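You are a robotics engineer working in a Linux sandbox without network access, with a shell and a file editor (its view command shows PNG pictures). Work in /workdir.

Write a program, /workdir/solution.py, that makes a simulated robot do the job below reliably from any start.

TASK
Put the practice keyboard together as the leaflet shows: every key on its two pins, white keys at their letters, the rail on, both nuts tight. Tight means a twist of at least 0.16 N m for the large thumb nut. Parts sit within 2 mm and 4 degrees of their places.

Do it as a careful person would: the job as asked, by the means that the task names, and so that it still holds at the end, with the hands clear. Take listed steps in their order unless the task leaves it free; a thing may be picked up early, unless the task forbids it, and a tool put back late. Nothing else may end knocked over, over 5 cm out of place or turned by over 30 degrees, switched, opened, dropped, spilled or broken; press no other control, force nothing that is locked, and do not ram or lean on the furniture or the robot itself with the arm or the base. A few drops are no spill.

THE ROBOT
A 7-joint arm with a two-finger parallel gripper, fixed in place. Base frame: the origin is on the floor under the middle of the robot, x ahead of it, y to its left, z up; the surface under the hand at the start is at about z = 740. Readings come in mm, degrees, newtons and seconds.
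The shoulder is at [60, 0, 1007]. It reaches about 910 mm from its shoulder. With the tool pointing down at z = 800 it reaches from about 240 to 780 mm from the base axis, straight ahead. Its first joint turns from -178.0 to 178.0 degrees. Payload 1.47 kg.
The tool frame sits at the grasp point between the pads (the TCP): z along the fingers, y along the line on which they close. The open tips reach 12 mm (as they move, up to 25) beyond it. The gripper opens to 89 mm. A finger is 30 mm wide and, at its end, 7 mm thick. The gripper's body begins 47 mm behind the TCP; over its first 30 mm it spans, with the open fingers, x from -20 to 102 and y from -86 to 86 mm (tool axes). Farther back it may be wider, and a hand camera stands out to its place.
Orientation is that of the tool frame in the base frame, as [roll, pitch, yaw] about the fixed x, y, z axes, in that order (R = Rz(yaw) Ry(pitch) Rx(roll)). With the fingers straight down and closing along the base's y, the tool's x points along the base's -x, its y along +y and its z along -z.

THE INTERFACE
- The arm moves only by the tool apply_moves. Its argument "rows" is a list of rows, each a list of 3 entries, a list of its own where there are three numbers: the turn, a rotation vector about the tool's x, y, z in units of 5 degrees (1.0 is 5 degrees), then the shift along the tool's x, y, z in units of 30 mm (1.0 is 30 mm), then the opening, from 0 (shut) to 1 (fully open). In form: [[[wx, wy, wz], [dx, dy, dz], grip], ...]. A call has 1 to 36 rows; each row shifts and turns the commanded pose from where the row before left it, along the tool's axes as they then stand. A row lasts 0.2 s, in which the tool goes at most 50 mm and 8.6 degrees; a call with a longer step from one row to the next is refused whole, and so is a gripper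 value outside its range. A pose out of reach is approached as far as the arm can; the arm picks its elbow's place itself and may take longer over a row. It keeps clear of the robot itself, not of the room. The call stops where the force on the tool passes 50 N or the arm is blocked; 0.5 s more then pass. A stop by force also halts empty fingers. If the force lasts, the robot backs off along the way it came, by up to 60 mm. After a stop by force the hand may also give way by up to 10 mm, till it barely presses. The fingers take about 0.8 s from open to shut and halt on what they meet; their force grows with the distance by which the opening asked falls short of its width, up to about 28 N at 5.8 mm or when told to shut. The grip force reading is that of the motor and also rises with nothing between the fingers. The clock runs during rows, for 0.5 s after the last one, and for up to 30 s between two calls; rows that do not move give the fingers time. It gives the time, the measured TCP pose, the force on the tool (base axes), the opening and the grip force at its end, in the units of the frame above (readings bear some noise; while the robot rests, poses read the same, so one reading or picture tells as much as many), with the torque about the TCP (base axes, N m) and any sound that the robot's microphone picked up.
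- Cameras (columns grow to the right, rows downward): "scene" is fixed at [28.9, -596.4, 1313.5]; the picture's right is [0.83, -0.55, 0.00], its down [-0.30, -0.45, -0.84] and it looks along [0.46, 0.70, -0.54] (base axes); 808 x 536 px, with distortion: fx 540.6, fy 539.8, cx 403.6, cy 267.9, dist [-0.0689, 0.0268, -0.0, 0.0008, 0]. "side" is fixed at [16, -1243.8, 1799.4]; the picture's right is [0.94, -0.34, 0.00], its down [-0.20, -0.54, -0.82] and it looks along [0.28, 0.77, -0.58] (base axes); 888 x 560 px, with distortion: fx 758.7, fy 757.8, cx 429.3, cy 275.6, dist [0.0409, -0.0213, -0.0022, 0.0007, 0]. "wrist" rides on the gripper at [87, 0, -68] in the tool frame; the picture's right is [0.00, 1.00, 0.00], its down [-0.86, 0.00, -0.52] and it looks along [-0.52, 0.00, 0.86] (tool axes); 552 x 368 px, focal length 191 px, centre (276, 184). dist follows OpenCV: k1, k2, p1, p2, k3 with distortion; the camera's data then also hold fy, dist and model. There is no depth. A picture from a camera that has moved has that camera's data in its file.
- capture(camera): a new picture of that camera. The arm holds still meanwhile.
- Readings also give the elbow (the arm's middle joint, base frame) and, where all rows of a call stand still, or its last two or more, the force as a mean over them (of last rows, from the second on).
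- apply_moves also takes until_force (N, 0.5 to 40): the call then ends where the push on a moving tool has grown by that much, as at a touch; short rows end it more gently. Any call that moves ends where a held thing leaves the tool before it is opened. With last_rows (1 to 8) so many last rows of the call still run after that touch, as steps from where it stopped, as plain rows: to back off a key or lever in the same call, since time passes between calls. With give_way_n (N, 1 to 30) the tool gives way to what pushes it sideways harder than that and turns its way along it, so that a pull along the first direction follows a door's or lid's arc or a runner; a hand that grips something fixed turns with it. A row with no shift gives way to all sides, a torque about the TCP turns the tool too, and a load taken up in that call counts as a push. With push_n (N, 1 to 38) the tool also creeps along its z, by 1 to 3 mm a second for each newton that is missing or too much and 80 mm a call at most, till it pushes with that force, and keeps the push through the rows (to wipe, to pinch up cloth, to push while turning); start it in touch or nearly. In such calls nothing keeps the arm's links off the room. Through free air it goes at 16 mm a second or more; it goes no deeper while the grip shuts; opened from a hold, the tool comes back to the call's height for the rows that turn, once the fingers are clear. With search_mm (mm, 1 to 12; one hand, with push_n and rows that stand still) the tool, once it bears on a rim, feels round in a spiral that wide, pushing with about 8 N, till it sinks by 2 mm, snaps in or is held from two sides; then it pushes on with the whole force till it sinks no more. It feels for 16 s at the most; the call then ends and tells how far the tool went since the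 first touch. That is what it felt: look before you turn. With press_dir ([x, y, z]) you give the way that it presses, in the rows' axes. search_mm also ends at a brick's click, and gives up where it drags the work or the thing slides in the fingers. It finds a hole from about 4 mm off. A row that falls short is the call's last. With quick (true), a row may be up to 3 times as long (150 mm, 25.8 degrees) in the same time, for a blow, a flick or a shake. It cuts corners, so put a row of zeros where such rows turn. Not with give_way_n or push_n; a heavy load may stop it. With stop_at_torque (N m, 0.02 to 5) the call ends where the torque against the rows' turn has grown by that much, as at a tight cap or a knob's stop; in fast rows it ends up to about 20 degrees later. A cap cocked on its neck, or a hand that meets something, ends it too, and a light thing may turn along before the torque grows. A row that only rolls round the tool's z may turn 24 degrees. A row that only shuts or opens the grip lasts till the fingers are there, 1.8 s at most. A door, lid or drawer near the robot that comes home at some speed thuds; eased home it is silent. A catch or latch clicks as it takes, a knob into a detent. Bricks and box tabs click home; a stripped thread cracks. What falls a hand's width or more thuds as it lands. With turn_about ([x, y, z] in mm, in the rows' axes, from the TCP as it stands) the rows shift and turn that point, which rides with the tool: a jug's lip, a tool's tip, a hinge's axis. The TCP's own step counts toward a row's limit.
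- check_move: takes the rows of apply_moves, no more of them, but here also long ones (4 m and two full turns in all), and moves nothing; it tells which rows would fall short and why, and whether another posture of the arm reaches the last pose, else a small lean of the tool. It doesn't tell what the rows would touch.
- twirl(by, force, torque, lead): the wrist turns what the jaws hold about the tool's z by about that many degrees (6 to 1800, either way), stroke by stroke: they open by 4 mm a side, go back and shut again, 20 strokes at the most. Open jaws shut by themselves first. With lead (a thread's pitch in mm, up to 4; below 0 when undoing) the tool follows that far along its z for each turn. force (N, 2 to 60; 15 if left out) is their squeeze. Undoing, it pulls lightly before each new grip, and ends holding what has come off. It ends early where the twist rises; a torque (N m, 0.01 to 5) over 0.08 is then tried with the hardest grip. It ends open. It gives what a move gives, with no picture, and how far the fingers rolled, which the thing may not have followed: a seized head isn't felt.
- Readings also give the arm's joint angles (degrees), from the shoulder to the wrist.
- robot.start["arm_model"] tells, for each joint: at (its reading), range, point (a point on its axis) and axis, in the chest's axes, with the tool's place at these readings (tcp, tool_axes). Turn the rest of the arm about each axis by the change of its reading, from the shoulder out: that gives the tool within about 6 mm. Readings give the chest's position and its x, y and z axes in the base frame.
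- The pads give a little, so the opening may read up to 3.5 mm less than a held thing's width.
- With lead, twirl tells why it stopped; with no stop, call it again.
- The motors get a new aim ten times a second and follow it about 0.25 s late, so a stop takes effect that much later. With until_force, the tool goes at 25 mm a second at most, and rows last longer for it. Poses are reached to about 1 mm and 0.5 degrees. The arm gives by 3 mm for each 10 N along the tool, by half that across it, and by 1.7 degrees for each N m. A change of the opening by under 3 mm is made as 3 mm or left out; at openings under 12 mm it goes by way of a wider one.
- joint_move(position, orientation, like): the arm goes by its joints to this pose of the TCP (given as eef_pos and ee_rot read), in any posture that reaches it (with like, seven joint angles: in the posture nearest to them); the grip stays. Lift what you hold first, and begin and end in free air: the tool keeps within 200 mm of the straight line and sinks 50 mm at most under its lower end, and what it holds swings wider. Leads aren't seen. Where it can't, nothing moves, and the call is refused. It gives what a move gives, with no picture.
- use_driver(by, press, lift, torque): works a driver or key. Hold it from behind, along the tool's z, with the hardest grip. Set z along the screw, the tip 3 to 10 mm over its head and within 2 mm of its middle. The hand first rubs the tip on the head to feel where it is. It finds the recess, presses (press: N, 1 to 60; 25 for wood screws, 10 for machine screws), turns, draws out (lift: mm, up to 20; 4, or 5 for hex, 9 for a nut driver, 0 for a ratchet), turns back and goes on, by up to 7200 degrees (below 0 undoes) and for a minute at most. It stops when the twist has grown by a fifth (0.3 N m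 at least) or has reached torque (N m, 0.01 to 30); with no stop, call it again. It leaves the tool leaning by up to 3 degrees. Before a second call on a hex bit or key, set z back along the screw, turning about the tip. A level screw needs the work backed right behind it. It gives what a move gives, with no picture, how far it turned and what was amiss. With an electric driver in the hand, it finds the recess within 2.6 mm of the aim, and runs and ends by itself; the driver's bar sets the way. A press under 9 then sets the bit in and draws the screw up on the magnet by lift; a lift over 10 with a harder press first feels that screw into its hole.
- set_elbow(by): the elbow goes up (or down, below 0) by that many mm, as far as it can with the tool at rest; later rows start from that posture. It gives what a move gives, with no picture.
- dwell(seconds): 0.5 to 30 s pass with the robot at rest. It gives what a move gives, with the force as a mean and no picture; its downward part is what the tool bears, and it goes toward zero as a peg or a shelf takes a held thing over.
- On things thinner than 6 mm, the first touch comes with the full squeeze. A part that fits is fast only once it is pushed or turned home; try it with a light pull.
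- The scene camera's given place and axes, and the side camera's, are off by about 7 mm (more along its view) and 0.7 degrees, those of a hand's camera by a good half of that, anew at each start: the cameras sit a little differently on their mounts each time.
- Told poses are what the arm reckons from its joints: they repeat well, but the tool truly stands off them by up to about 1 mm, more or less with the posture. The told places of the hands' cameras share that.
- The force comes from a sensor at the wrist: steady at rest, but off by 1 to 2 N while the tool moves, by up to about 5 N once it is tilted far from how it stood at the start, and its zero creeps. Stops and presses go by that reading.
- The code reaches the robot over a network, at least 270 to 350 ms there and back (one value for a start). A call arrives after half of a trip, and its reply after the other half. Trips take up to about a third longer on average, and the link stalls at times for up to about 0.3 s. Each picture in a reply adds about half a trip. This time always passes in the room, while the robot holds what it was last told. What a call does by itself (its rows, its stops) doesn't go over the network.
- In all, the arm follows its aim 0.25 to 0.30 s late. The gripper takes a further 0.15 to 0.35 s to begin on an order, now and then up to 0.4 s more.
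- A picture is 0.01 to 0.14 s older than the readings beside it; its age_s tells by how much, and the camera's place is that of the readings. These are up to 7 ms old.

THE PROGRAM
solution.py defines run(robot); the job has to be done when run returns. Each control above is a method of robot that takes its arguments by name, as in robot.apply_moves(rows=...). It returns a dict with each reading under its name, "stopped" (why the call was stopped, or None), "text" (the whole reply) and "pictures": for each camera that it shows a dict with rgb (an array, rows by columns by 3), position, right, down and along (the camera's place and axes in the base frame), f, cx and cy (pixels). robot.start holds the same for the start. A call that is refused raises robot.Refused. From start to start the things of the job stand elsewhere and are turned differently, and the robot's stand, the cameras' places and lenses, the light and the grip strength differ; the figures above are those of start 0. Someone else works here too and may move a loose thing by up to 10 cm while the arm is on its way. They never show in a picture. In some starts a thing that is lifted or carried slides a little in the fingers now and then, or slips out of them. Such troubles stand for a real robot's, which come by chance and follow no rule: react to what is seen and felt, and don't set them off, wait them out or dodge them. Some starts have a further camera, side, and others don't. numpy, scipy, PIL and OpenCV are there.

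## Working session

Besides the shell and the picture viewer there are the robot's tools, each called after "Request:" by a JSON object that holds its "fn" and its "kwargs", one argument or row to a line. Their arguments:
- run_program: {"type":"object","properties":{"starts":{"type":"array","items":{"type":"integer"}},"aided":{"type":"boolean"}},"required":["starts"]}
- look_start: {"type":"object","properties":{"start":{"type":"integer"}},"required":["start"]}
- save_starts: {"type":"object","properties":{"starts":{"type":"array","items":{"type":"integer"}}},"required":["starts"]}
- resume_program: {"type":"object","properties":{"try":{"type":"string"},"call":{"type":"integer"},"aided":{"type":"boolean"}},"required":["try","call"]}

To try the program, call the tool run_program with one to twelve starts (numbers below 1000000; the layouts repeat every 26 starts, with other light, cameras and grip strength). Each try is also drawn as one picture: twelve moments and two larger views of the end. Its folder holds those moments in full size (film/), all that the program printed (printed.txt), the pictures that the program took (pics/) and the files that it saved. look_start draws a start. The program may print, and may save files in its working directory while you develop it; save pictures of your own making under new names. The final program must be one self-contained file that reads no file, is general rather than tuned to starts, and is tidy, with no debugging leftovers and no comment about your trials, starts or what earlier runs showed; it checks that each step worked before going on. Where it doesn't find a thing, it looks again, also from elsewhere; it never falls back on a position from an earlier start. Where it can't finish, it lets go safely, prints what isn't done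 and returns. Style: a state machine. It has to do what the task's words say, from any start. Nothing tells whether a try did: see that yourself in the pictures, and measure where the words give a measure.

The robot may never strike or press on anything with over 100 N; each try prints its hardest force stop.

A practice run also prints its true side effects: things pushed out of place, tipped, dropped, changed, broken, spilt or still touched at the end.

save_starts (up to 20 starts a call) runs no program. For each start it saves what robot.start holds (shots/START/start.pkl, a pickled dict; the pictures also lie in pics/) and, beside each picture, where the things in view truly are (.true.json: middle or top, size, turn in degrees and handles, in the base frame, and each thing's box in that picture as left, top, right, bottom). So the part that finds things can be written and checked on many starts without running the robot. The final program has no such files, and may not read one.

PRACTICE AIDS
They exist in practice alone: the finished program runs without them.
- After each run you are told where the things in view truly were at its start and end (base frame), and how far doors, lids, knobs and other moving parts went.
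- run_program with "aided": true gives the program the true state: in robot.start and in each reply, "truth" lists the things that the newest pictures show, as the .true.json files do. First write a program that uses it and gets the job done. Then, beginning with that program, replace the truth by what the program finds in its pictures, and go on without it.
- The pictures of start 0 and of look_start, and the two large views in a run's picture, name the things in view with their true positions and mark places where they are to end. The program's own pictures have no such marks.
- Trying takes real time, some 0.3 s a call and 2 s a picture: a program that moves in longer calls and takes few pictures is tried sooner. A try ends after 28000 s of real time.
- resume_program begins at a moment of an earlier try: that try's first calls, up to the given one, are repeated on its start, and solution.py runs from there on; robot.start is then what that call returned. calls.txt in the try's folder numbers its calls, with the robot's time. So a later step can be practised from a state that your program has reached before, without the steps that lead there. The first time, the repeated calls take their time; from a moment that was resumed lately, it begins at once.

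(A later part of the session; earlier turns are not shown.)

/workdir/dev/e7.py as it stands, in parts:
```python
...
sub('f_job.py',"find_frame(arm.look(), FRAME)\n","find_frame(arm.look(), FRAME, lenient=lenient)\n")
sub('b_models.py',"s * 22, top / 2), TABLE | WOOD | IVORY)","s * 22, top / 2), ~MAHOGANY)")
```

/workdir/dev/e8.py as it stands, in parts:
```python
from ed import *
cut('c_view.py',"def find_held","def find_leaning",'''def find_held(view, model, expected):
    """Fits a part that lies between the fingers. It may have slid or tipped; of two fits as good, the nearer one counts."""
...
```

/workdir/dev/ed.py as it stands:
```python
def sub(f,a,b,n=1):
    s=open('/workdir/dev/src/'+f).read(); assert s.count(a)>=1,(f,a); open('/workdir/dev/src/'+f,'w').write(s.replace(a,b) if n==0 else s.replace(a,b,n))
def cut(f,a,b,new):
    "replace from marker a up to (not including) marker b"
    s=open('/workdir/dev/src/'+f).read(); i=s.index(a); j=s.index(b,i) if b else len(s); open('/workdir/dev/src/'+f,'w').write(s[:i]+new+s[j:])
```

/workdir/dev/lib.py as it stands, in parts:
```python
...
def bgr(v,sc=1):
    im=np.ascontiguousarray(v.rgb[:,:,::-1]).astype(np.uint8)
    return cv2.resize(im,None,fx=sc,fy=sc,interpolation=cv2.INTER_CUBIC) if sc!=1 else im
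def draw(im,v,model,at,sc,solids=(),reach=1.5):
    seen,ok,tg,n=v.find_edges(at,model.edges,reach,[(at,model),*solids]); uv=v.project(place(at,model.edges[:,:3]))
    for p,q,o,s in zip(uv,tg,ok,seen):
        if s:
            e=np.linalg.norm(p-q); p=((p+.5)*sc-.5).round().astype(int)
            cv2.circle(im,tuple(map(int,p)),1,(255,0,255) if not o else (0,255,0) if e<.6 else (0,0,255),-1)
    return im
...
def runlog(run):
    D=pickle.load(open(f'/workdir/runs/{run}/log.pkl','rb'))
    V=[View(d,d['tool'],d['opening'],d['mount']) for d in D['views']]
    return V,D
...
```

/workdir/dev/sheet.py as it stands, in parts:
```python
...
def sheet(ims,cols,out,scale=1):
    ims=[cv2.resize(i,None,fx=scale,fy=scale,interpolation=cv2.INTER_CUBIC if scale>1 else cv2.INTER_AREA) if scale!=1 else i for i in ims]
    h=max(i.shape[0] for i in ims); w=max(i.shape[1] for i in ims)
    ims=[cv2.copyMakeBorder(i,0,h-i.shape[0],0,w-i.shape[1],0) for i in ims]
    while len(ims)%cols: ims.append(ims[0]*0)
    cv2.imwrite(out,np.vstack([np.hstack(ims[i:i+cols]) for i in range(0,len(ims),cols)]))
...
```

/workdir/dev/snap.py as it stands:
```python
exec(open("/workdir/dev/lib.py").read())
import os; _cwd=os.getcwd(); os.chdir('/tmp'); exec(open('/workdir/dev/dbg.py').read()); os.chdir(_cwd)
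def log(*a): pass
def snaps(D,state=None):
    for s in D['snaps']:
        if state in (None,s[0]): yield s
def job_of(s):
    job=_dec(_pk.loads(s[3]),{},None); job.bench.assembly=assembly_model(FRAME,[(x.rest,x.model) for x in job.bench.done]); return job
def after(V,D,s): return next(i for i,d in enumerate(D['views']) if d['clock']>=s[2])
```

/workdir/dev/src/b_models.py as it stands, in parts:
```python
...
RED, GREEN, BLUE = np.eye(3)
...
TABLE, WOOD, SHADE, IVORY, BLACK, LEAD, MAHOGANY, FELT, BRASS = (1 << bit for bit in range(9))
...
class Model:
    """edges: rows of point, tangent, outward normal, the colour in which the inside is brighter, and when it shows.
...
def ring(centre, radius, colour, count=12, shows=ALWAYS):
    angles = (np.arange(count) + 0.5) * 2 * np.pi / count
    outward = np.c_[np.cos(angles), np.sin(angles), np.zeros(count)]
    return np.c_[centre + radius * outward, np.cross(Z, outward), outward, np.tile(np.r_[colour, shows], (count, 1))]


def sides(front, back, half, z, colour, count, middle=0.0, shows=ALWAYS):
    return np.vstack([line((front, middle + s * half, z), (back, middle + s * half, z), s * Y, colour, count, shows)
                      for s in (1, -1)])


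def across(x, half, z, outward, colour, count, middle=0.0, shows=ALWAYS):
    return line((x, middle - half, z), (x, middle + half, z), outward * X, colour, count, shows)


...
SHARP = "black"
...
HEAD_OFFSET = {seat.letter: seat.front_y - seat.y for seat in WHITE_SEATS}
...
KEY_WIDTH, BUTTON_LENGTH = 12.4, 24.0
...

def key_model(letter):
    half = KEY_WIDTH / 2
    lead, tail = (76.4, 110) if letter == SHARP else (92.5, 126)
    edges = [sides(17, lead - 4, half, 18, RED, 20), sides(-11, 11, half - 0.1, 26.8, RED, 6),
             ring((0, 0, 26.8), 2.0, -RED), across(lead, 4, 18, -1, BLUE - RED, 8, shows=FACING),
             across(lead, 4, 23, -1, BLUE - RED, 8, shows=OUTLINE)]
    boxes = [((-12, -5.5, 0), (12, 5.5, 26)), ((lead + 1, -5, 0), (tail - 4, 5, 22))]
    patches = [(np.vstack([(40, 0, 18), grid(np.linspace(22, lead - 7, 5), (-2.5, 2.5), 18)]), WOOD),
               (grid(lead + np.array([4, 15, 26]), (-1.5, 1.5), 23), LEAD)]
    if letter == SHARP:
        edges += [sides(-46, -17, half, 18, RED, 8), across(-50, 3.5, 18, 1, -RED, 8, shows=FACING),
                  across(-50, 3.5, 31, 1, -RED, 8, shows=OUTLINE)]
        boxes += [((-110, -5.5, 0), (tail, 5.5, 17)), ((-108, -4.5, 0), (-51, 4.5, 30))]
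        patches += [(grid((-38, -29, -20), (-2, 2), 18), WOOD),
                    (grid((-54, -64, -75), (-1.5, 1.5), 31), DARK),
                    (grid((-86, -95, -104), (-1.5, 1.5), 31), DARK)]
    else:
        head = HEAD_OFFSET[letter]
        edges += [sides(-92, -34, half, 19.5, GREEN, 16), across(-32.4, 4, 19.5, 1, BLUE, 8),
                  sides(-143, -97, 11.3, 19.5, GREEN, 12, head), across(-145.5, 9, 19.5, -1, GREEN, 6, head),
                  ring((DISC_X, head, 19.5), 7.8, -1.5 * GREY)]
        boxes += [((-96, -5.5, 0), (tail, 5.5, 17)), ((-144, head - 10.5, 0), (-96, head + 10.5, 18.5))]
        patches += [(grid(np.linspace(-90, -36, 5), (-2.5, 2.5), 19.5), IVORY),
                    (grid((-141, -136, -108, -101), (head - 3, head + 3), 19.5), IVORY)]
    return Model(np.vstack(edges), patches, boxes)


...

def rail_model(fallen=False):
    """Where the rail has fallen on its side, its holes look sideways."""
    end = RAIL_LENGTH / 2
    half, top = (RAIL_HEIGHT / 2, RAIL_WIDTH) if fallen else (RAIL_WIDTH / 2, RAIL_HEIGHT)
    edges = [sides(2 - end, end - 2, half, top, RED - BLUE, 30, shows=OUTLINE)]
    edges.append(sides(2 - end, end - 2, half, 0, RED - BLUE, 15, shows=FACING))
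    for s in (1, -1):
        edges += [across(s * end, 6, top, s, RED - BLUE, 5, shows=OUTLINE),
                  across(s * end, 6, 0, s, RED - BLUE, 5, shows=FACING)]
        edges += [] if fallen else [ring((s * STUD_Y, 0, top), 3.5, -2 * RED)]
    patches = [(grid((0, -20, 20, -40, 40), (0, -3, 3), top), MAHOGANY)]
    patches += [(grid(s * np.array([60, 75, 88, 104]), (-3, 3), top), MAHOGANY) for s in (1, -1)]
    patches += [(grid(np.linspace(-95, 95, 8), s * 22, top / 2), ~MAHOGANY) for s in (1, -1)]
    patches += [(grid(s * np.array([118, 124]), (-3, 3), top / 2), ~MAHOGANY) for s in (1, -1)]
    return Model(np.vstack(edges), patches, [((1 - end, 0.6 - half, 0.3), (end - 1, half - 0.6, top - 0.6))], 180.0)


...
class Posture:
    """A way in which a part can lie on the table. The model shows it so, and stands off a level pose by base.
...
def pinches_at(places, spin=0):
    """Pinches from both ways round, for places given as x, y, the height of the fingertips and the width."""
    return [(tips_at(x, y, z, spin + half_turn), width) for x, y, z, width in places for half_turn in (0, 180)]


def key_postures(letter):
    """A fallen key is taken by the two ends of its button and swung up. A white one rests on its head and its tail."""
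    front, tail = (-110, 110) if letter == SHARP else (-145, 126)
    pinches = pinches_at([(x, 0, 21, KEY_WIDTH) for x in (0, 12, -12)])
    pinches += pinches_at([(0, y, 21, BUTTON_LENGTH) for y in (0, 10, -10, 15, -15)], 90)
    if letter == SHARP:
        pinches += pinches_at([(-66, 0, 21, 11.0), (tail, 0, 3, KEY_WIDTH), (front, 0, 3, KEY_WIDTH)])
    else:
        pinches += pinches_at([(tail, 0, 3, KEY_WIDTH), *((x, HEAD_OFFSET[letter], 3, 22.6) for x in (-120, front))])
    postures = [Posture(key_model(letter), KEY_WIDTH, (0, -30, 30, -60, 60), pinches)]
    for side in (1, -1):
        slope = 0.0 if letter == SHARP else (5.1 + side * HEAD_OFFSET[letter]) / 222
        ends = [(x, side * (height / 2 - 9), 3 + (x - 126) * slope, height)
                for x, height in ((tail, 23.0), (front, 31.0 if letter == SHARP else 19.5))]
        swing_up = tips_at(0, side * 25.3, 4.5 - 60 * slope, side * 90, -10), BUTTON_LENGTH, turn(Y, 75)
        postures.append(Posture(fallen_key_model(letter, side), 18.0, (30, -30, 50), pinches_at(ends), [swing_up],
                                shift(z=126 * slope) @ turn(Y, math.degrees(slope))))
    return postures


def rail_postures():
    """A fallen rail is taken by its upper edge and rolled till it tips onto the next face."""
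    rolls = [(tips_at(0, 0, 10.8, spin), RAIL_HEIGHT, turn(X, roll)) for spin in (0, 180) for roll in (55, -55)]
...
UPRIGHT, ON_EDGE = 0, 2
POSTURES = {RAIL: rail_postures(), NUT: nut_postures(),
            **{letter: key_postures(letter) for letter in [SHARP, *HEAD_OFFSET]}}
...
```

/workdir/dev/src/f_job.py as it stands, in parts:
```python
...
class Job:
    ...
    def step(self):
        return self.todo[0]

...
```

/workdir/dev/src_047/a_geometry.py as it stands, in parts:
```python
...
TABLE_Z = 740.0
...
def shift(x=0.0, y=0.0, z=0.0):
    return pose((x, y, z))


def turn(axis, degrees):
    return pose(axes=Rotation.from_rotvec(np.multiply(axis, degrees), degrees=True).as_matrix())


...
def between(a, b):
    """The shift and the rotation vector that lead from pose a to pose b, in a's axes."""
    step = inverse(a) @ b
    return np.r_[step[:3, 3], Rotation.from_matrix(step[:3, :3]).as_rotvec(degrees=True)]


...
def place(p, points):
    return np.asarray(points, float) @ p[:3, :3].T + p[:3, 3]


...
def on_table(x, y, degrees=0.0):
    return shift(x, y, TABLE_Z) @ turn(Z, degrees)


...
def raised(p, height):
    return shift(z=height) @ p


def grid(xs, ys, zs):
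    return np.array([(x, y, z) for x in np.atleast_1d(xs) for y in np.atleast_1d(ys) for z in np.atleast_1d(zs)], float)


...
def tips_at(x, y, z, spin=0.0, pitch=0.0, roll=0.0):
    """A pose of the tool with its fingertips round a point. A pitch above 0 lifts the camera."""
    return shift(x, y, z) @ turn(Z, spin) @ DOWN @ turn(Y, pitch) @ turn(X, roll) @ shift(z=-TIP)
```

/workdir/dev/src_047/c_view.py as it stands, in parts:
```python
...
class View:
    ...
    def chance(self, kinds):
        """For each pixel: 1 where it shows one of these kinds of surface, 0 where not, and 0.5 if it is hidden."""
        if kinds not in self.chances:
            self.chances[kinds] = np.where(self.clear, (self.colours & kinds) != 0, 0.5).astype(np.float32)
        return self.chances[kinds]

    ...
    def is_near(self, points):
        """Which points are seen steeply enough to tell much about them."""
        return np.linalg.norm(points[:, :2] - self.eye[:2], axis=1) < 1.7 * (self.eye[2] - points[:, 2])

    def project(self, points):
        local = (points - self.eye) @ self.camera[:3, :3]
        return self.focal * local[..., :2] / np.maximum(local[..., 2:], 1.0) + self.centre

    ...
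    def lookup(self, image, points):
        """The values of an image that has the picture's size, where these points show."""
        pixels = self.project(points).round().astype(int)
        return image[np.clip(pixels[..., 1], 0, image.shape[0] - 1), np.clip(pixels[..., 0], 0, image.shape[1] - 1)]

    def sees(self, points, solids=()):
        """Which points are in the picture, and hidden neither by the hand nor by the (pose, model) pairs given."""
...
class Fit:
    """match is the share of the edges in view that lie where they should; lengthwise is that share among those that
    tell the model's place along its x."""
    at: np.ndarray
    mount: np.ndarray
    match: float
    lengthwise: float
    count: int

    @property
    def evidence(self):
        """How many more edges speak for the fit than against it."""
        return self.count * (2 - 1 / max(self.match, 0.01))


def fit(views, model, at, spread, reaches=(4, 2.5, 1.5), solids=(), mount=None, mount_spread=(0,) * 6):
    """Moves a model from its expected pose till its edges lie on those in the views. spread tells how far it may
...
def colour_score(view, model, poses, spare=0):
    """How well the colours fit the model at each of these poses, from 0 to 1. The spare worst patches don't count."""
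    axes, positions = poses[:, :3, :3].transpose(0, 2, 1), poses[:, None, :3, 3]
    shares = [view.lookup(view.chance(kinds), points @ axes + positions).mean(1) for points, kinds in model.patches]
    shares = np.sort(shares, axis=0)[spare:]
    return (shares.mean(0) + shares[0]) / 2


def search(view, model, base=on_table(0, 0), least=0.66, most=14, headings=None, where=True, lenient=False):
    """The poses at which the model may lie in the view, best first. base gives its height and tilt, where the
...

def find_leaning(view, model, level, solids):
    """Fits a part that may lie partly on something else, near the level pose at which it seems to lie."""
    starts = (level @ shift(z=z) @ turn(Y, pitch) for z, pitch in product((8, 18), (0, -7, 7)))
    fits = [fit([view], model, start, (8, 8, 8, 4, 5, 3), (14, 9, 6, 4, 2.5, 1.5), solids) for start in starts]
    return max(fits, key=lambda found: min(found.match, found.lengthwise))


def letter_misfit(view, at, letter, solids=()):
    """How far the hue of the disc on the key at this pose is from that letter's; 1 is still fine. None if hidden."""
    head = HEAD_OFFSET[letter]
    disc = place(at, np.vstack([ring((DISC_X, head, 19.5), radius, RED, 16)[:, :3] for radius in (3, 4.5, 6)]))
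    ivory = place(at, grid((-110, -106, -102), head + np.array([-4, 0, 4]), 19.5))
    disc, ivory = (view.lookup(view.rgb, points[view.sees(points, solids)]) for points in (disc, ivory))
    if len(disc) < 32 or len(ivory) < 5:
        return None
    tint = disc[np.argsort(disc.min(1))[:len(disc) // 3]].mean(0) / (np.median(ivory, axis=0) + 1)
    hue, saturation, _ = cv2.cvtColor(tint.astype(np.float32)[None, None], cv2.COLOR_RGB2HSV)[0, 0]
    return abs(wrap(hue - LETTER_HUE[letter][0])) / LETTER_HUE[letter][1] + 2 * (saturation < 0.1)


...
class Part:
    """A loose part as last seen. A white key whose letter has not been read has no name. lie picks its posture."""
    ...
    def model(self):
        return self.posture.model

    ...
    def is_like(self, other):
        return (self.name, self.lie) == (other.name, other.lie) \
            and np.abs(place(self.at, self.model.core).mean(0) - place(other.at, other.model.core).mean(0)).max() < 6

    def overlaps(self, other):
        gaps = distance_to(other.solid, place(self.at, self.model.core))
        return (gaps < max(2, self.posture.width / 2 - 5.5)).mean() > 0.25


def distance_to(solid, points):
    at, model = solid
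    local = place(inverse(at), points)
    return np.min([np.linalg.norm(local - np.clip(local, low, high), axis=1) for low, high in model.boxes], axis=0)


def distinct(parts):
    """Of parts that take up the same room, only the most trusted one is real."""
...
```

View /workdir/v/a.png

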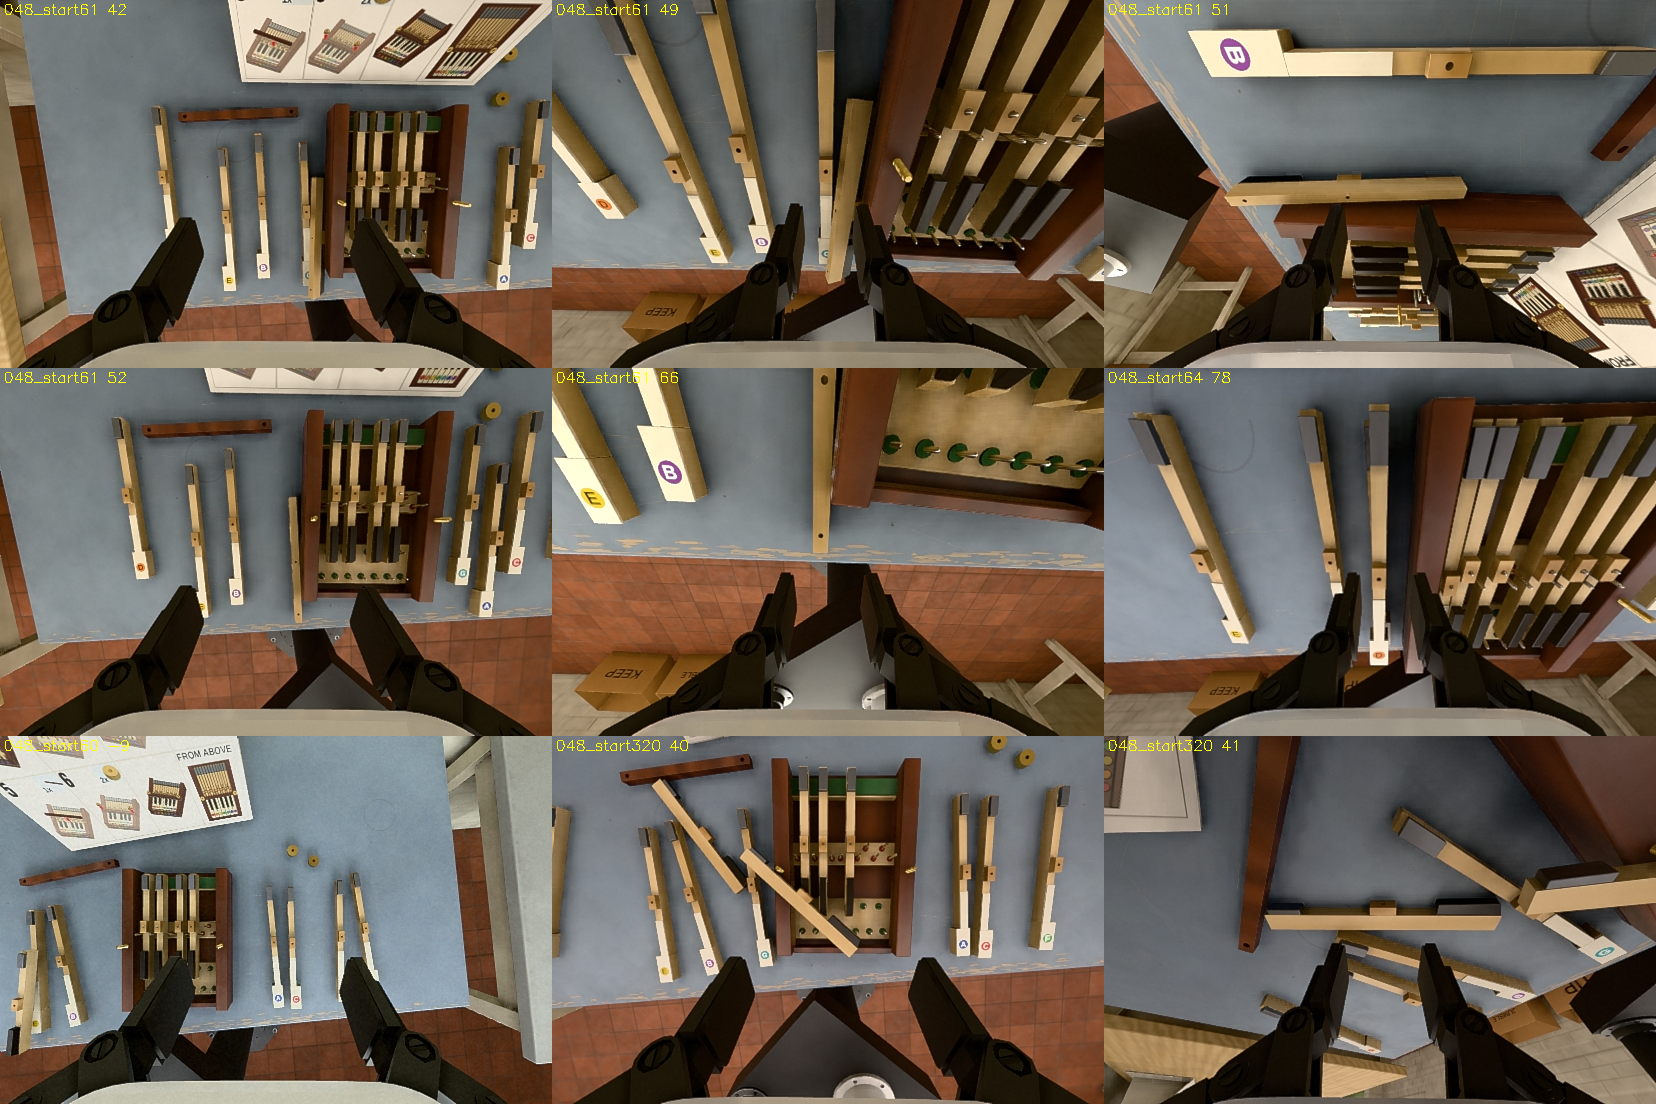

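```bash
cd /workdir/dev; python - <<'EOF'
from ed import *
sub('b_models.py','''def rail_model(fallen=False):''','''def overturned_key_model(letter):
    """A key on its back, with the top of its stick at z = 0."""
    half, (front, tail) = KEY_WIDTH / 2, key_ends(letter)
    neck, head, wide = (front, 0, half) if letter == SHARP else (-96, -HEAD_OFFSET[letter], 11.3)
    edges = [sides(neck + 2, tail - 2, half, 18, RED, 30), sides(front + 2, front + 46, wide, 18, RED, 8, head),
             across(tail, 5, 18, 1, RED, 6), across(front, wide - 1, 18, -1, RED, 6, head), ring((0, 0, 18), 1.8, -RED, 8)]
    patches = [(np.vstack([(40, 0, 18), grid(np.linspace(front + 8, tail - 8, 8), (-2.5, 2.5), 18)]), WOOD),
               (grid((front - 16, front - 10, tail + 10, tail + 16), (-2.5, 2.5), 18), ~WOOD)]
    boxes = [((neck + 1, -5.5, -5), (tail - 1, 5.5, 17)), ((front + 1, head + 0.7 - wide, 0), (front + 49, head + wide - 0.7, 17))]
    return Model(np.vstack(edges), patches, boxes)


def rail_model(fallen=False):''')
sub('b_models.py','''def key_model(letter):''','''def key_ends(letter):
    return (-110, 110) if letter == SHARP else (-145, 126)


def key_model(letter):''')
sub('b_models.py','''    front, tail = (-110, 110) if letter == SHARP else (-145, 126)
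    pinches''','''    front, tail = key_ends(letter)
    pinches''')
sub('b_models.py','''    """A fallen key is taken by the two ends of its button and swung up. A white one rests on its head and its tail."""''',
'''    """A fallen key is taken by the two ends of its button and swung up. A white one rests on its head and its tail.
    A key on its back is rolled till it tips onto its side."""''')
sub('b_models.py','''math.degrees(slope))))
    return postures
''','''math.degrees(slope))))
    rolls = [(tips_at(20, 0, 11, spin), KEY_WIDTH, turn(X, roll)) for spin in (0, 180) for roll in (50, -50)]
    ends = pinches_at([(x, 0, 3, KEY_WIDTH) for x in (-78, 90, tail)] + [(front, 0, 3, KEY_WIDTH)] * (letter == SHARP))
    return postures + [Posture(overturned_key_model(letter), KEY_WIDTH, (0, -30, 30, -60, 60), ends, rolls,
                               shift(z=10) @ turn(Y, 2.4))]
''')
cut('c_view.py','def find_leaning','def letter_misfit','''def find_leaning(view, model, near, solids, lifts=(0, 8, 18)):
    """Fits a part that may lie partly on something else, at about this pose or so much higher up."""
    starts = (near @ shift(z=z) @ turn(Y, pitch) for z, pitch in product(lifts, (0, -7, 7)))
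    fits = [fit([view], model, start, (8, 8, 8, 4, 5, 3), (14, 9, 6, 4, 2.5, 1.5), solids) for start in starts]
    return max(fits, key=lambda found: min(found.match, found.lengthwise))


''')
s=open('src/c_view.py').read()
s+='''

def find_raised(view, name, solids):
    """Keys or rails of this name that lie, in any posture, on top of something or on their backs."""
    parts = []
    for (lie, posture), height in product(enumerate(POSTURES[name]), (0, 14, 28, 42, 56)):
        base = raised(on_table(0, 0), height) @ posture.base
        for at in search(view, posture.model, base, 0.72, 8, where=view.table, lenient=True):
            found = find_leaning(view, posture.model, at, solids, [0])
            part = Part(name, found.at, lie, 2.3 + found.match)
            core = place(part.at, part.model.core)
            misread = name in HEAD_OFFSET and lie == UPRIGHT and (letter_misfit(view, part.at, name) or 0) > 1
            if min(found.match, found.lengthwise) > 0.75 and part.is_raised and not misread \\
                    and view.sees(core, solids).mean() > 0.6:
                parts.append(part)
    return parts
'''
open('src/c_view.py','w').write(s)
sub('c_view.py','''    @property
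    def play(self):''','''    @property
    def is_raised(self):
        return place(self.at, self.model.core)[:, 2].mean() - self.model.core[:, 2].mean() > TABLE_Z + 6.5

    @property
    def play(self):''')
EOF
cat > /tmp/tr.py <<'EOF'
import sys; sys.path.insert(0,'/workdir/dev')
exec(open('/workdir/dev/snap.py').read())
import time
for run,I in (('048_start320',(40,-9,-4)),('048_start60',(39,-9,-4)),('048_start61',(42,52,62)),('048_start64',(72,74,81))):
    V,D=runlog(run)
    for i in I:
        i%=len(V); s=[s for s in D['snaps'] if s[2]<=D['views'][i]['clock']][-1]; job=job_of(s); b=job.bench
        t=time.process_time(); P=find_raised(V[i],job.step.name,b.keyboard+b.furniture)
        print(run,i,job.step.name,f'{time.process_time()-t:.1f}s',len(P),[(p.lie,between(b.frame,p.at).round().astype(int).tolist(),round(float(p.trust),2)) for p in distinct(P)])
EOF
python /tmp/tr.py
```

```text
048_start320 40 black 40.3s 0 []
048_start320 57 black 39.3s 2 [(0, [26, 38, 42, 0, 3, -2], 3.3), (0, [-3, 492, 19, -5, -9, -21], 3.14)]
048_start320 62 black 31.3s 2 [(3, [-40, 483, 33, -4, 7, 161], 3.1)]
048_start60 39 black 34.4s 3 [(3, [-37, 465, 49, -7, 10, 158], 3.11)]
048_start60 78 black 35.1s 7 [(0, [26, 27, 38, -1, 1, 1], 3.3), (0, [25, -41, 42, 1, 7, 3], 3.3), (0, [-137, 347, 9, 2, 1, -4], 3.24), (0, [-133, 334, 18, 2, -1, -6], 3.23), (0, [-126, 314, 33, 0, -3, -9], 3.23)]
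048_start60 83 black 25.0s 7 [(0, [-136, 327, 15, 0, -1, -7], 3.25), (0, [-119, 315, 39, -4, -6, -10], 3.22), (3, [-42, 500, 18, 3, 0, 166], 3.06), (3, [-37, 474, 41, -6, 9, 160], 3.06)]
048_start61 42 black 36.1s 2 [(0, [-13, 149, 10, 1, -13, 5], 3.17)]
048_start61 52 black 29.1s 19 [(3, [-85, 119, 25, -15, -2, -176], 3.28)]
048_start61 62 black 20.0s 0 []
048_start64 72 D 22.0s 8 [(0, [20, 141, 28, -1, 2, -1], 3.29), (0, [20, 319, 8, 0, 4, -4], 3.24)]
048_start64 74 D 20.9s 6 [(0, [19, 140, 27, -1, 2, -1], 3.29), (3, [-12, 321, 15, 1, 12, -3], 3.08)]
048_start64 81 D 29.2s 5 [(0, [19, 142, 27, 0, 1, -1], 3.29)]
```

```bash
cd /workdir/dev; python - <<'EOF'
from ed import *
cut('c_view.py','def find_raised',None,'''def find_raised(views, name, solids):
    """Keys or rails of this name that lie, in any posture, on top of something or on their backs. What one view
    suggests is moved along its line of sight and tipped, till the colours fit in the other views as well."""
    guesses, parts = [], []
    for view, (lie, posture) in product(views, enumerate(POSTURES[name])):
        for at in search(view, posture.model, raised(on_table(0, 0), 25) @ posture.base, where=view.table, lenient=True):
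            ray = (view.eye - at[:3, 3]) / (view.eye[2] - at[2, 3])
            poses = np.array([shift(*(z * ray)) @ at @ shift(x) @ turn(Y, pitch)
                              for z, x, pitch in product(range(-25, 45, 6), (0, -8, 8), (0, -6, 6, -12, 12))])
            core = place(at, posture.model.core)
            seeing = [other for other in views if (other.sees(core) & other.is_near(core)).mean() > 0.6]
            if len(seeing) > 1:
                scores = np.mean([colour_score(other, posture.model, poses) for other in seeing], axis=0)
                guesses.append((Part(name, poses[scores.argmax()], lie, scores.max()), seeing))
    for part, seeing in sorted(guesses, key=lambda guess: -guess[0].trust)[:MOST]:
        if not part.is_raised or part.sinks_into(solids) or any(part.is_like(other) for other in parts):
            continue
        found = fit(seeing, part.model, part.at, (8, 8, 8, 6, 5, 3), (7, 5, 3, 2, 1.5), solids)
        DBG.append((part.lie,part.at,part.trust,found,len(seeing)))
        part = Part(name, found.at, part.lie, 2.3 + found.match)
        misread = name in HEAD_OFFSET and part.lie == UPRIGHT and any((letter_misfit(view, part.at, name) or 0) > 1 for view in seeing)
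        if min(found.match, found.lengthwise) > 0.6 and part.is_raised and not part.sinks_into(solids) and not misread:
            parts.append(part)
    return parts
''')
sub('c_view.py','''    def overlaps(self, other):
        gaps = distance_to(other.solid, place(self.at, self.model.core))
        return (gaps < max(2, self.posture.width / 2 - 5.5)).mean() > 0.25
''','''    def overlaps(self, other):
        return self.sinks_into([other.solid])

    def sinks_into(self, solids):
        core = place(self.at, self.model.core)
        return any((distance_to(solid, core) < max(2, self.posture.width / 2 - 5.5)).mean() > 0.25 for solid in solids)
''')
EOF
cat > /tmp/tr.py <<'EOF'
import sys; sys.path.insert(0,'/workdir/dev')
exec(open('/workdir/dev/snap.py').read())
import time
MOST=200
for run in sys.argv[1:]:
    V,D=runlog(run)
    S=[s for s in D['snaps'] if s[0]=='SURVEY'][1:-1]
    for s in S[-3:]:
        i=after(V,D,s); job=job_of(s); b=job.bench; DBG=[]
        t=time.process_time(); P=find_raised(V[i:i+5],job.step.name,b.keyboard+b.furniture)
        print(run,i,job.step.name,f'{time.process_time()-t:.1f}s',len(DBG),[(p.lie,between(b.frame,p.at).round().astype(int).tolist(),round(float(p.trust),2)) for p in distinct(P)])
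        for k,(lie,at,tr,f,n) in sorted(enumerate(DBG),key=lambda d:-d[1][3].match)[:2]: print('     ',k,lie,between(b.frame,at).round(),f'{tr:.2f}',between(b.frame,f.at).round(),f'{f.match:.2f} {f.lengthwise:.2f}',f.count,n)
EOF
python /tmp/tr.py 048_start320 048_start60 048_start61 048_start64
```

```text
048_start320 50 black 33.0s 63 []
      21 3 [-15. 493.  10.   0.   2. -10.] 0.65 [ -8. 509.   0.   3.   0. -15.] 0.75 0.31 216 3
      18 3 [-24. 494.  10.  -3.   0. 166.] 0.66 [-31. 515.   1.   1.  -3. 165.] 0.73 0.44 211 3
048_start320 55 black 32.8s 42 []
      14 3 [-70. 316.  10.  -0.   2.   5.] 0.64 [-79. 323.   1.   2.   1.   4.] 0.74 0.53 254 4
      26 3 [-70. 328.  10.  -0.   8.   1.] 0.58 [-79. 323.   1.   2.   1.   4.] 0.74 0.53 254 4
048_start320 60 black 30.3s 57 []
      54 0 [  22. -351.    6.    0.    6.   -2.] 0.51 [  19. -352.   -0.    1.   -0.    0.] 0.69 0.38 198 3
      0 3 [-63.  72.  46.  -1.   2.  45.] 0.84 [-67.  75.  48.  18.  13.  47.] 0.64 0.26 193 4
048_start60 69 black 25.5s 60 [(0, [-129, 324, 24, 0, -3, -8], 3.25)]
      0 0 [-127.  322.   18.   -0.   -6.   -7.] 0.85 [-129.  324.   24.    0.   -3.   -8.] 0.95 0.99 259 3
      4 0 [-126.  323.   18.   -1.   -6.  -10.] 0.81 [-129.  324.   24.    0.   -3.   -8.] 0.95 0.99 259 3
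048_start60 74 black 29.3s 69 [(0, [-129, 324, 25, 1, -3, -8], 3.25)]
      0 0 [-125.  321.   18.   -0.   -6.   -7.] 0.98 [-129.  324.   25.    1.   -3.   -8.] 0.95 0.94 273 3
      23 0 [-128.  327.   12.   -0.   -6.   -3.] 0.73 [-129.  324.   25.    1.   -3.   -8.] 0.95 0.94 273 3
048_start60 81 black 21.1s 73 [(0, [-129, 323, 24, 0, -3, -8], 3.19)]
      0 0 [-128.  324.   18.   -0.   -6.   -9.] 0.94 [-129.  323.   24.    0.   -3.   -8.] 0.89 0.97 308 4
      1 0 [-126.  322.   18.   -0.   -6.   -7.] 0.91 [-129.  323.   24.    0.   -3.   -8.] 0.89 0.97 308 4
048_start61 40 black 30.6s 51 []
      8 3 [-58. 290.  10.  -0.   2.   1.] 0.68 [-63. 292.   0.   2.   1.   4.] 0.76 0.62 131 2
      19 3 [-50. 296.  10.  -1.  14.   5.] 0.59 [-56. 292.   1.   2.   0.   3.] 0.68 0.31 178 3
048_start61 52 black 41.5s 42 [(3, [-84, 118, 11, -3, 2, 4], 3.22)]
      31 3 [-85. 126.  10.  -0.   2.   3.] 0.53 [-84. 118.  11.  -3.   2.   4.] 0.92 0.96 271 4
      4 3 [ -85.  119.   10.   -5.   -0. -175.] 0.81 [ -84.  118.   11.   -3.   -4. -176.] 0.91 0.97 345 5
048_start61 60 black 21.9s 55 [(3, [-84, 118, 10, -1, 2, 4], 3.2)]
      3 3 [-76. 120.  10.  -0.   2.   4.] 0.73 [-84. 118.  10.  -1.   2.   4.] 0.90 1.00 348 5
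      0 3 [-90. 119.  10.  -0.   2.   4.] 0.80 [-84. 118.  10.  -1.   2.   4.] 0.89 1.00 347 5
048_start64 72 D 14.7s 20 [(0, [20, 141, 27, -1, 2, -1], 3.22)]
      0 0 [ 18. 141.  24.   0.   0.  -1.] 0.88 [ 20. 141.  27.  -1.   2.  -1.] 0.92 0.72 669 5
      5 3 [ 25. 147.  28.   0.   2.  -7.] 0.63 [ 19. 141.  27.  -1.   2.  -1.] 0.76 0.54 350 5
048_start64 79 D 22.8s 17 [(0, [20, 142, 27, 0, 2, -1], 3.23)]
      0 0 [ 18. 142.  30.   0.   0.  -0.] 0.93 [ 20. 142.  27.   0.   2.  -1.] 0.93 0.79 700 5
      9 0 [ 32. 141.  24.   0.   0.  -2.] 0.56 [ 20. 142.  27.   0.   2.  -1.] 0.93 0.79 700 5
048_start64 84 D 17.1s 30 []
      0 0 [ 19. 143.  24.   0.   0.  -2.] 0.75 [ 20. 141.  27.  -1.   2.  -1.] 0.86 0.58 528 5
      2 0 [ 20. 140.  30.   0.   0.  -3.] 0.67 [ 20. 141.  27.  -1.   2.  -1.] 0.86 0.58 528 5
```

```bash
cd /workdir/dev; python - <<'EOF'
from ed import *
sub('c_view.py','''            ray = (view.eye - at[:3, 3]) / (view.eye[2] - at[2, 3])
            poses = np.array([shift(*(z * ray)) @ at @ shift(x) @ turn(Y, pitch)
                              for z, x, pitch in product(range(-25, 45, 6), (0, -8, 8), (0, -6, 6, -12, 12))])
''','''            ray = (view.eye - at[:3, 3]) / (view.eye[2] - at[2, 3])
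            poses = np.vstack([shift(*(z * ray)) @ at @ tips for z in range(-25, 45, 6)])
''')
sub('c_view.py','''    guesses, parts = [], []
''','''    tips = np.array([shift(x) @ turn(Y, pitch) for x, pitch in product((0, -8, 8), (0, -6, 6, -12, 12, -18, 18))])
    guesses, parts = [], []
''')
EOF
cat > /tmp/t2.py <<'EOF'
import sys; sys.path.insert(0,'/workdir/dev')
exec(open('/workdir/dev/snap.py').read())
import time
MOST=200
V,D=runlog('048_start320'); s=[s for s in D['snaps'] if s[0]=='SURVEY'][-2]
i=after(V,D,s); job=job_of(s); b=job.bench; DBG=[]
t=time.process_time(); P=find_raised(V[i:i+5],job.step.name,b.keyboard+b.furniture); print(time.process_time()-t)
for k,(lie,at,tr,f,n) in enumerate(DBG):
    if abs(between(b.frame,at)[1]-70)<50: print(k,lie,between(b.frame,at).round(),f'{tr:.2f}',between(b.frame,f.at).round(),f'{f.match:.2f} {f.lengthwise:.2f}',f.count,n)
ims=[]
for v in (V[i],V[i+1],V[i+3]):
    im=bgr(v,4); c=(v.project(place(b.frame,(-65,70,55)))*4).astype(int); im=draw(im,v,POSTURES[SHARP][DBG[0][0]].model,DBG[0][3].at,4)
    ims.append(np.ascontiguousarray(im[c[1]-250:c[1]+250,c[0]-250:c[0]+250]))
sheet(ims,3,'/workdir/v/a.png')
EOF
python /tmp/t2.py
```

```text
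29.144337508
0 3 [-63.  72.  46.  -1.   2.  45.] 0.84 [-67.  75.  48.  18.  13.  47.] 0.64 0.26 193 4
1 3 [-63.  68.  46.  -1.   2.  47.] 0.84 [-67.  75.  48.  18.  13.  47.] 0.64 0.26 193 4
2 3 [-67.  68.  46.  -1.   2.  45.] 0.82 [-67.  75.  48.  18.  13.  47.] 0.64 0.26 193 4
3 3 [ -65.   66.   46.   -4.   -2. -135.] 0.81 [ -62.   69.   54.  -14.   17. -131.] 0.62 0.42 235 5
4 3 [-69.  66.  46.  -1.   2.  44.] 0.80 [-67.  75.  48.  18.  13.  47.] 0.64 0.26 193 4
5 3 [-79.  42.  52.   1.  -3.  40.] 0.80 [-86.  50.  52.  16.  10.  45.] 0.46 0.15 83 2
6 3 [-59.  70.  46.  -4.   8.  49.] 0.79 [-66.  73.  50.  15.  15.  49.] 0.55 0.33 199 5
7 3 [ -65.   70.   46.    3.    1. -140.] 0.75 [ -63.   71.   52.  -13.   19. -132.] 0.52 0.45 191 5
8 3 [ -66.   70.   46.    3.    1. -141.] 0.74 [ -64.   71.   51.  -13.   20. -133.] 0.49 0.27 175 5
9 3 [ -18.  115.   46.   -4.   -2. -125.] 0.73 [ -24.  116.   47.  -17.   16. -129.] 0.22 0.07 72 4
10 3 [ -38.   84.   52.  -17.   -9. -124.] 0.73 [ -52.   86.   50.  -19.   18. -128.] 0.41 0.10 161 5
11 3 [-48.  75.  52. -11.  18.  61.] 0.73 [-59.  72.  53.  11.  20.  54.] 0.42 0.10 163 5
12 3 [-23. 114.  40.  -3.   8.  45.] 0.72 [-28. 120.  43.  19.  14.  47.] 0.47 0.09 179 5
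13 3 [-45.  56.  64.  -8.  13.  64.] 0.72 [-48.  58.  67.   6.  24.  60.] 0.42 0.10 149 4
14 3 [-68.  31.  34.   9. -14.  64.] 0.71 [-66.  34.  37.   5. -17.  59.] 0.22 0.41 62 4
15 3 [ -53.   77.   46.   -4.   -2. -128.] 0.71 [ -66.   73.   50.  -18.   18. -129.] 0.47 0.28 177 5
16 3 [ -40.   99.   40.   -4.   -2. -140.] 0.69 [ -45.  106.   43.  -10.   27. -136.] 0.29 0.05 112 5
17 3 [-37.  91.  52.  -3.   8.  45.] 0.69 [-39.  94.  51.  15.  12.  47.] 0.53 0.05 199 5
18 3 [-88.  30.  58.  -3.   8.  45.] 0.69 [-98.  29.  58.  14.  11.  47.] 0.45 0.02 120 4
19 3 [ -44.   78.   40.    3.    1. -122.] 0.69 [ -40.   72.   41.   13.  -18. -121.] 0.21 0.42 80 5
20 3 [ -83.   45.   46.    3.    1. -141.] 0.69 [ -93.   51.   48.   -5.   26. -139.] 0.46 0.22 139 4
21 3 [-23. 110.  46.  -3.   8.  46.] 0.69 [-27. 120.  43.  19.  14.  47.] 0.48 0.07 180 5
22 3 [-33.  80.  58. -11.  19.  59.] 0.69 [-38.  85.  57.   8.  24.  58.] 0.37 0.06 148 5
23 3 [-45.  87.  46.  -3.   8.  47.] 0.69 [-53.  90.  47.  18.  13.  47.] 0.57 0.02 183 4
25 3 [ -24.  111.   40.    3.    1. -132.] 0.68 [ -22.  123.   43.  -12.   19. -133.] 0.32 0.09 115 5
26 3 [ -63.   52.   28.    2.    2. -115.] 0.68 [ -63.   51.   29.   -1.    5. -116.] 0.19 0.31 55 5
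27 3 [-85.  45.  52.   1.  -3.  45.] 0.68 [-84.  51.  53.  17.   9.  44.] 0.47 0.07 127 4
28 3 [-99.  22.  58.  -1.   2.  52.] 0.66 [-110.   16.   59.   14.   12.   47.] 0.36 0.19 70 2
31 1 [-20. 101.  42.  -4.  11.  42.] 0.61 [-26. 106.  41.  12.  19.  41.] 0.22 0.15 87 5
32 2 [-53.  91.  48.   3. -12.  27.] 0.61 [-57.  88.  45.   4. -12.  28.] 0.44 0.24 145 4
34 3 [ 11.  42.  70.   6.   7. -86.] 0.60 [ 11.  47.  69.   6.  14. -84.] 0.19 0.26 63 5
35 2 [-56.  88.  42.   4. -12.  39.] 0.60 [-57.  79.  42. -13. -15.  38.] 0.31 0.26 96 4
45 2 [-30. 116.  48.   0.   0.  30.] 0.56 [-29. 115.  49.  -5.   0.  32.] 0.19 0.20 75 5
47 1 [-37.  74.  54.   1.  -6.  24.] 0.55 [-34.  80.  55.   4.  -7.  25.] 0.20 0.16 82 5
```

View /workdir/v/a.png

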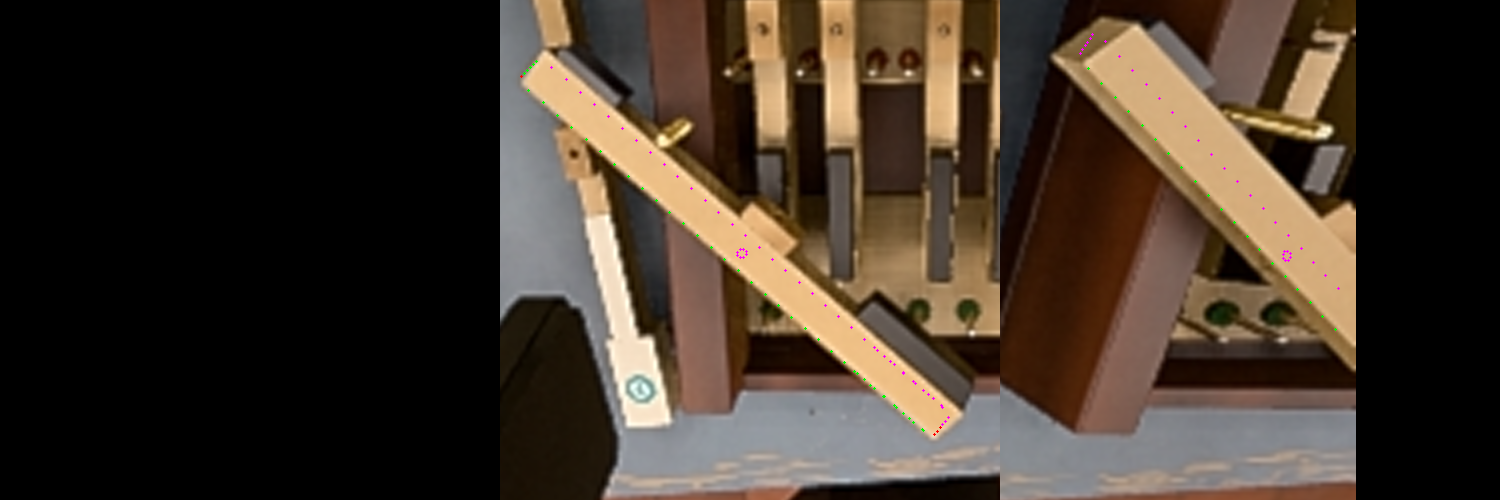

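```bash
cd /workdir/dev; python - <<'EOF'
from ed import *
cut('c_view.py','def find_raised',None,'''def guess_raised(views, name, lie):
    """Where a part in this posture may lie on top of something, best first, each with the views that show it.
    What one view suggests is moved along its line of sight and tipped, till the colours fit in the others as well."""
    posture, guesses = POSTURES[name][lie], []
    tips = np.array([shift(x) @ turn(Y, pitch) for x, pitch in product((0, -8, 8), (0, -6, 6, -12, 12, -18, 18))])
    for view, height in product(views, (18, 52)):
        base = raised(on_table(0, 0), height) @ posture.base
        for at in search(view, posture.model, base, where=view.table, lenient=True):
            ray, core = (view.eye - at[:3, 3]) / (view.eye[2] - at[2, 3]), place(at, posture.model.core)
            poses = np.vstack([shift(*(z * ray)) @ at @ tips for z in range(-18, 19, 6)])
            showing = [other for other in views if (other.sees(core) & other.is_near(core)).mean() > 0.6]
            if len(showing) > 1:
                scores = np.mean([colour_score(other, posture.model, poses) for other in showing], axis=0)
                guesses.append((Part(name, poses[scores.argmax()], lie, scores.max()), showing))
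    return sorted(guesses, key=lambda guess: -guess[0].trust)


def find_raised(views, name, solids):
    """The keys or rails of this name that lie on top of something, or on their backs."""
    parts = []
    for lie in range(len(POSTURES[name])):
        tried = []
        for guess, showing in guess_raised(views, name, lie):
            if len(tried) == 6 or not guess.is_raised or guess.sinks_into(solids) or any(map(guess.is_like, tried)):
                continue
            tried.append(guess)
            found = fit(showing, guess.model, guess.at, (8, 8, 8, 6, 5, 3), (7, 5, 3, 2, 1.5), solids)
            DBG.append((lie,guess.at,guess.trust,found,len(showing)))
            part = Part(name, found.at, lie, 2.5 + found.match)
            misread = name in HEAD_OFFSET and lie == UPRIGHT \\
                and any((letter_misfit(view, part.at, name) or 0) > 1 for view in showing)
            if found.match > 0.7 and found.lengthwise > 0.5 and part.is_raised and not (misread or part.sinks_into(solids)):
                parts.append(part)
    return parts
''')
EOF
python /tmp/tr.py 048_start320 048_start60 048_start61 048_start64 | cut -c1-170
```

```text
048_start320 50 black 53.9s 24 []
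      0 0 [25.  9. 58.  0.  0.  1.] 0.63 [23. 11. 58. -1. -0. -0.] 0.49 0.25 142 3
      17 2 [   8. -341.    6.    1.    6.  -12.] 0.55 [  16. -350.    4.   16.    2.   -1.] 0.49 0.24 87 2
048_start320 55 black 58.4s 24 []
      18 3 [-63.  69.  46.  -1.   2.  48.] 1.00 [-59.  66.  52.   1.   6.  48.] 0.52 0.75 100 2
      2 0 [23. 11. 70.  0.  0.  3.] 0.52 [21. 10. 67.  0. -0.  0.] 0.48 0.30 182 5
048_start320 60 black 48.4s 24 []
      1 0 [25. 24. 34.  0.  0.  1.] 0.63 [28. 32. 28.  0. -0.  0.] 0.99 0.98 382 4
      18 3 [-64.  67.  44.  -1.   2.  46.] 0.85 [-63.  70.  53.  15.  12.  47.] 0.70 0.44 176 3
048_start60 69 black 39.9s 24 [(0, [-129, 324, 24, 0, -3, -8], 3.45)]
      0 0 [-133.  323.   18.   -0.   -6.   -7.] 0.82 [-129.  324.   24.    0.   -3.   -8.] 0.95 0.99 259 3
      1 0 [-124.  323.   18.   -1.  -12.   -9.] 0.79 [-129.  324.   24.    0.   -3.   -8.] 0.95 0.99 259 3
048_start60 74 black 41.7s 24 [(0, [-129, 324, 25, 1, -3, -8], 3.45)]
      3 0 [-127.  320.   18.   -0.   -6.   -3.] 0.77 [-129.  324.   25.    1.   -3.   -8.] 0.95 0.94 273 3
      4 0 [-121.  327.   24.    0.    0.   -5.] 0.60 [-129.  324.   25.    1.   -3.   -8.] 0.95 0.94 273 3
048_start60 81 black 29.8s 24 [(0, [-129, 323, 24, 0, -3, -8], 3.39)]
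      0 0 [-128.  323.   18.   -0.   -6.   -9.] 0.92 [-129.  323.   24.    0.   -3.   -8.] 0.89 0.97 308 4
      1 0 [-129.  324.   12.   -0.   -6.   -8.] 0.90 [-129.  323.   24.    0.   -3.   -8.] 0.89 0.97 308 4
048_start61 40 black 48.5s 24 []
      20 3 [-49. 221.  46.  -0.   2.   6.] 0.74 [-42. 220.  51.  -4.   0.   3.] 0.67 0.30 121 2
      2 0 [  54. -261.   12.    0.    6.   -4.] 0.54 [  57. -269.   -1.    0.   -0.    0.] 0.67 0.36 193 3
048_start61 52 black 64.8s 24 [(3, [-84, 118, 11, -3, -4, -176], 3.41)]
      22 3 [ -83.  119.   10.   -6.   -0. -176.] 0.82 [ -84.  118.   11.   -3.   -4. -176.] 0.91 0.97 346 5
      19 3 [-83. 119.  10.  -0.   2.   4.] 0.83 [-84. 118.  11.  -3.   2.   4.] 0.91 0.97 325 5
048_start61 60 black 40.6s 24 [(3, [-84, 118, 10, -1, 2, 4], 3.39)]
      18 3 [-91. 118.  10.  -0.   2.   4.] 0.80 [-84. 118.  10.  -1.   2.   4.] 0.89 1.00 347 5
      19 3 [ -80.  120.   10.   -6.   -0. -177.] 0.79 [ -84.  118.   10.   -3.   -2. -176.] 0.88 1.00 333 5
048_start64 72 D 23.2s 24 [(0, [20, 141, 27, -1, 2, -1], 3.42)]
      0 0 [ 16. 141.  24.   0.   0.  -0.] 0.87 [ 20. 141.  27.  -1.   2.  -1.] 0.92 0.72 669 5
      1 0 [ 19. 140.  30.   0.   0.  -3.] 0.73 [ 20. 141.  27.  -1.   2.  -1.] 0.92 0.72 669 5
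048_start64 79 D 38.2s 24 [(0, [20, 142, 27, 0, 2, -1], 3.44)]
      0 0 [ 19. 142.  30.   0.   0.  -0.] 0.94 [ 20. 142.  27.   0.   2.  -1.] 0.94 0.79 701 5
      1 0 [ 16. 142.  24.   0.   0.  -1.] 0.86 [ 20. 142.  27.   0.   2.  -1.] 0.94 0.79 701 5
048_start64 84 D 25.3s 24 [(0, [19, 141, 27, -1, 2, -1], 3.44)]
      4 0 [ 22. 151.  34.   0.   0.   1.] 0.44 [ 19. 141.  27.  -1.   2.  -1.] 0.94 0.74 401 3
      3 0 [ 32. 139.  34.   0.   0.  -2.] 0.44 [ 20. 141.  27.  -1.   2.  -1.] 0.89 0.63 517 4
```

```bash
cd /workdir/dev; cat > /tmp/t2.py <<'EOF'
import sys; sys.path.insert(0,'/workdir/dev')
exec(open('/workdir/dev/snap.py').read())
import time
V,D=runlog('048_start320'); s=[s for s in D['snaps'] if s[0]=='SURVEY'][-2]
i=after(V,D,s); job=job_of(s); b=job.bench; M=POSTURES[SHARP][2].model; W=V[i:i+5]
for z in (50,56,62):
    f=fit([W[0],W[1],W[3]],M,b.frame@shift(-62,66,z)@turn(Z,47),(8,8,8,6,5,3),(7,5,3,2,1.5),b.keyboard); print(between(b.frame,f.at),f.match,f.lengthwise)
for v in W:
    t=time.process_time(); R=search(v,M,raised(on_table(0,0),52),where=v.table,lenient=True); t=time.process_time()-t
    print([round(float(v.lookup(v.chance(k),place(f.at,p)).mean()),2) for p,k in M.patches],len(R),f'{t:.1f}s',[between(b.frame,a)[[0,1,5]].round().tolist() for a in R if np.linalg.norm(a[:2,3]-f.at[:2,3])<30],colour_score(v,M,np.array(R),1)[-1:])
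EOF
python /tmp/t2.py
```

```text
[-59.61  67.44  55.68  -5.26   2.79  48.15] 0.9638009049773756 0.9032258064516129
[-59.61  67.43  55.69  -5.25   2.79  48.15] 0.9638009049773756 0.9032258064516129
[-59.61  67.43  55.69  -5.25   2.79  48.16] 0.9638009049773756 0.9032258064516129
[0.88, 1.0, 0.75, 1.0] 14 1.7s [[-49.0, 84.0, 8.0]] [1.]
[1.0, 1.0, 1.0, 1.0] 14 1.9s [] [1.]
[0.79, 1.0, 0.62, 1.0] 14 1.3s [] [0.76]
[0.82, 0.67, 0.75, 0.5] 14 0.8s [] [0.92]
[1.0, 1.0, 0.75, 0.88] 14 1.2s [] [0.92]
```

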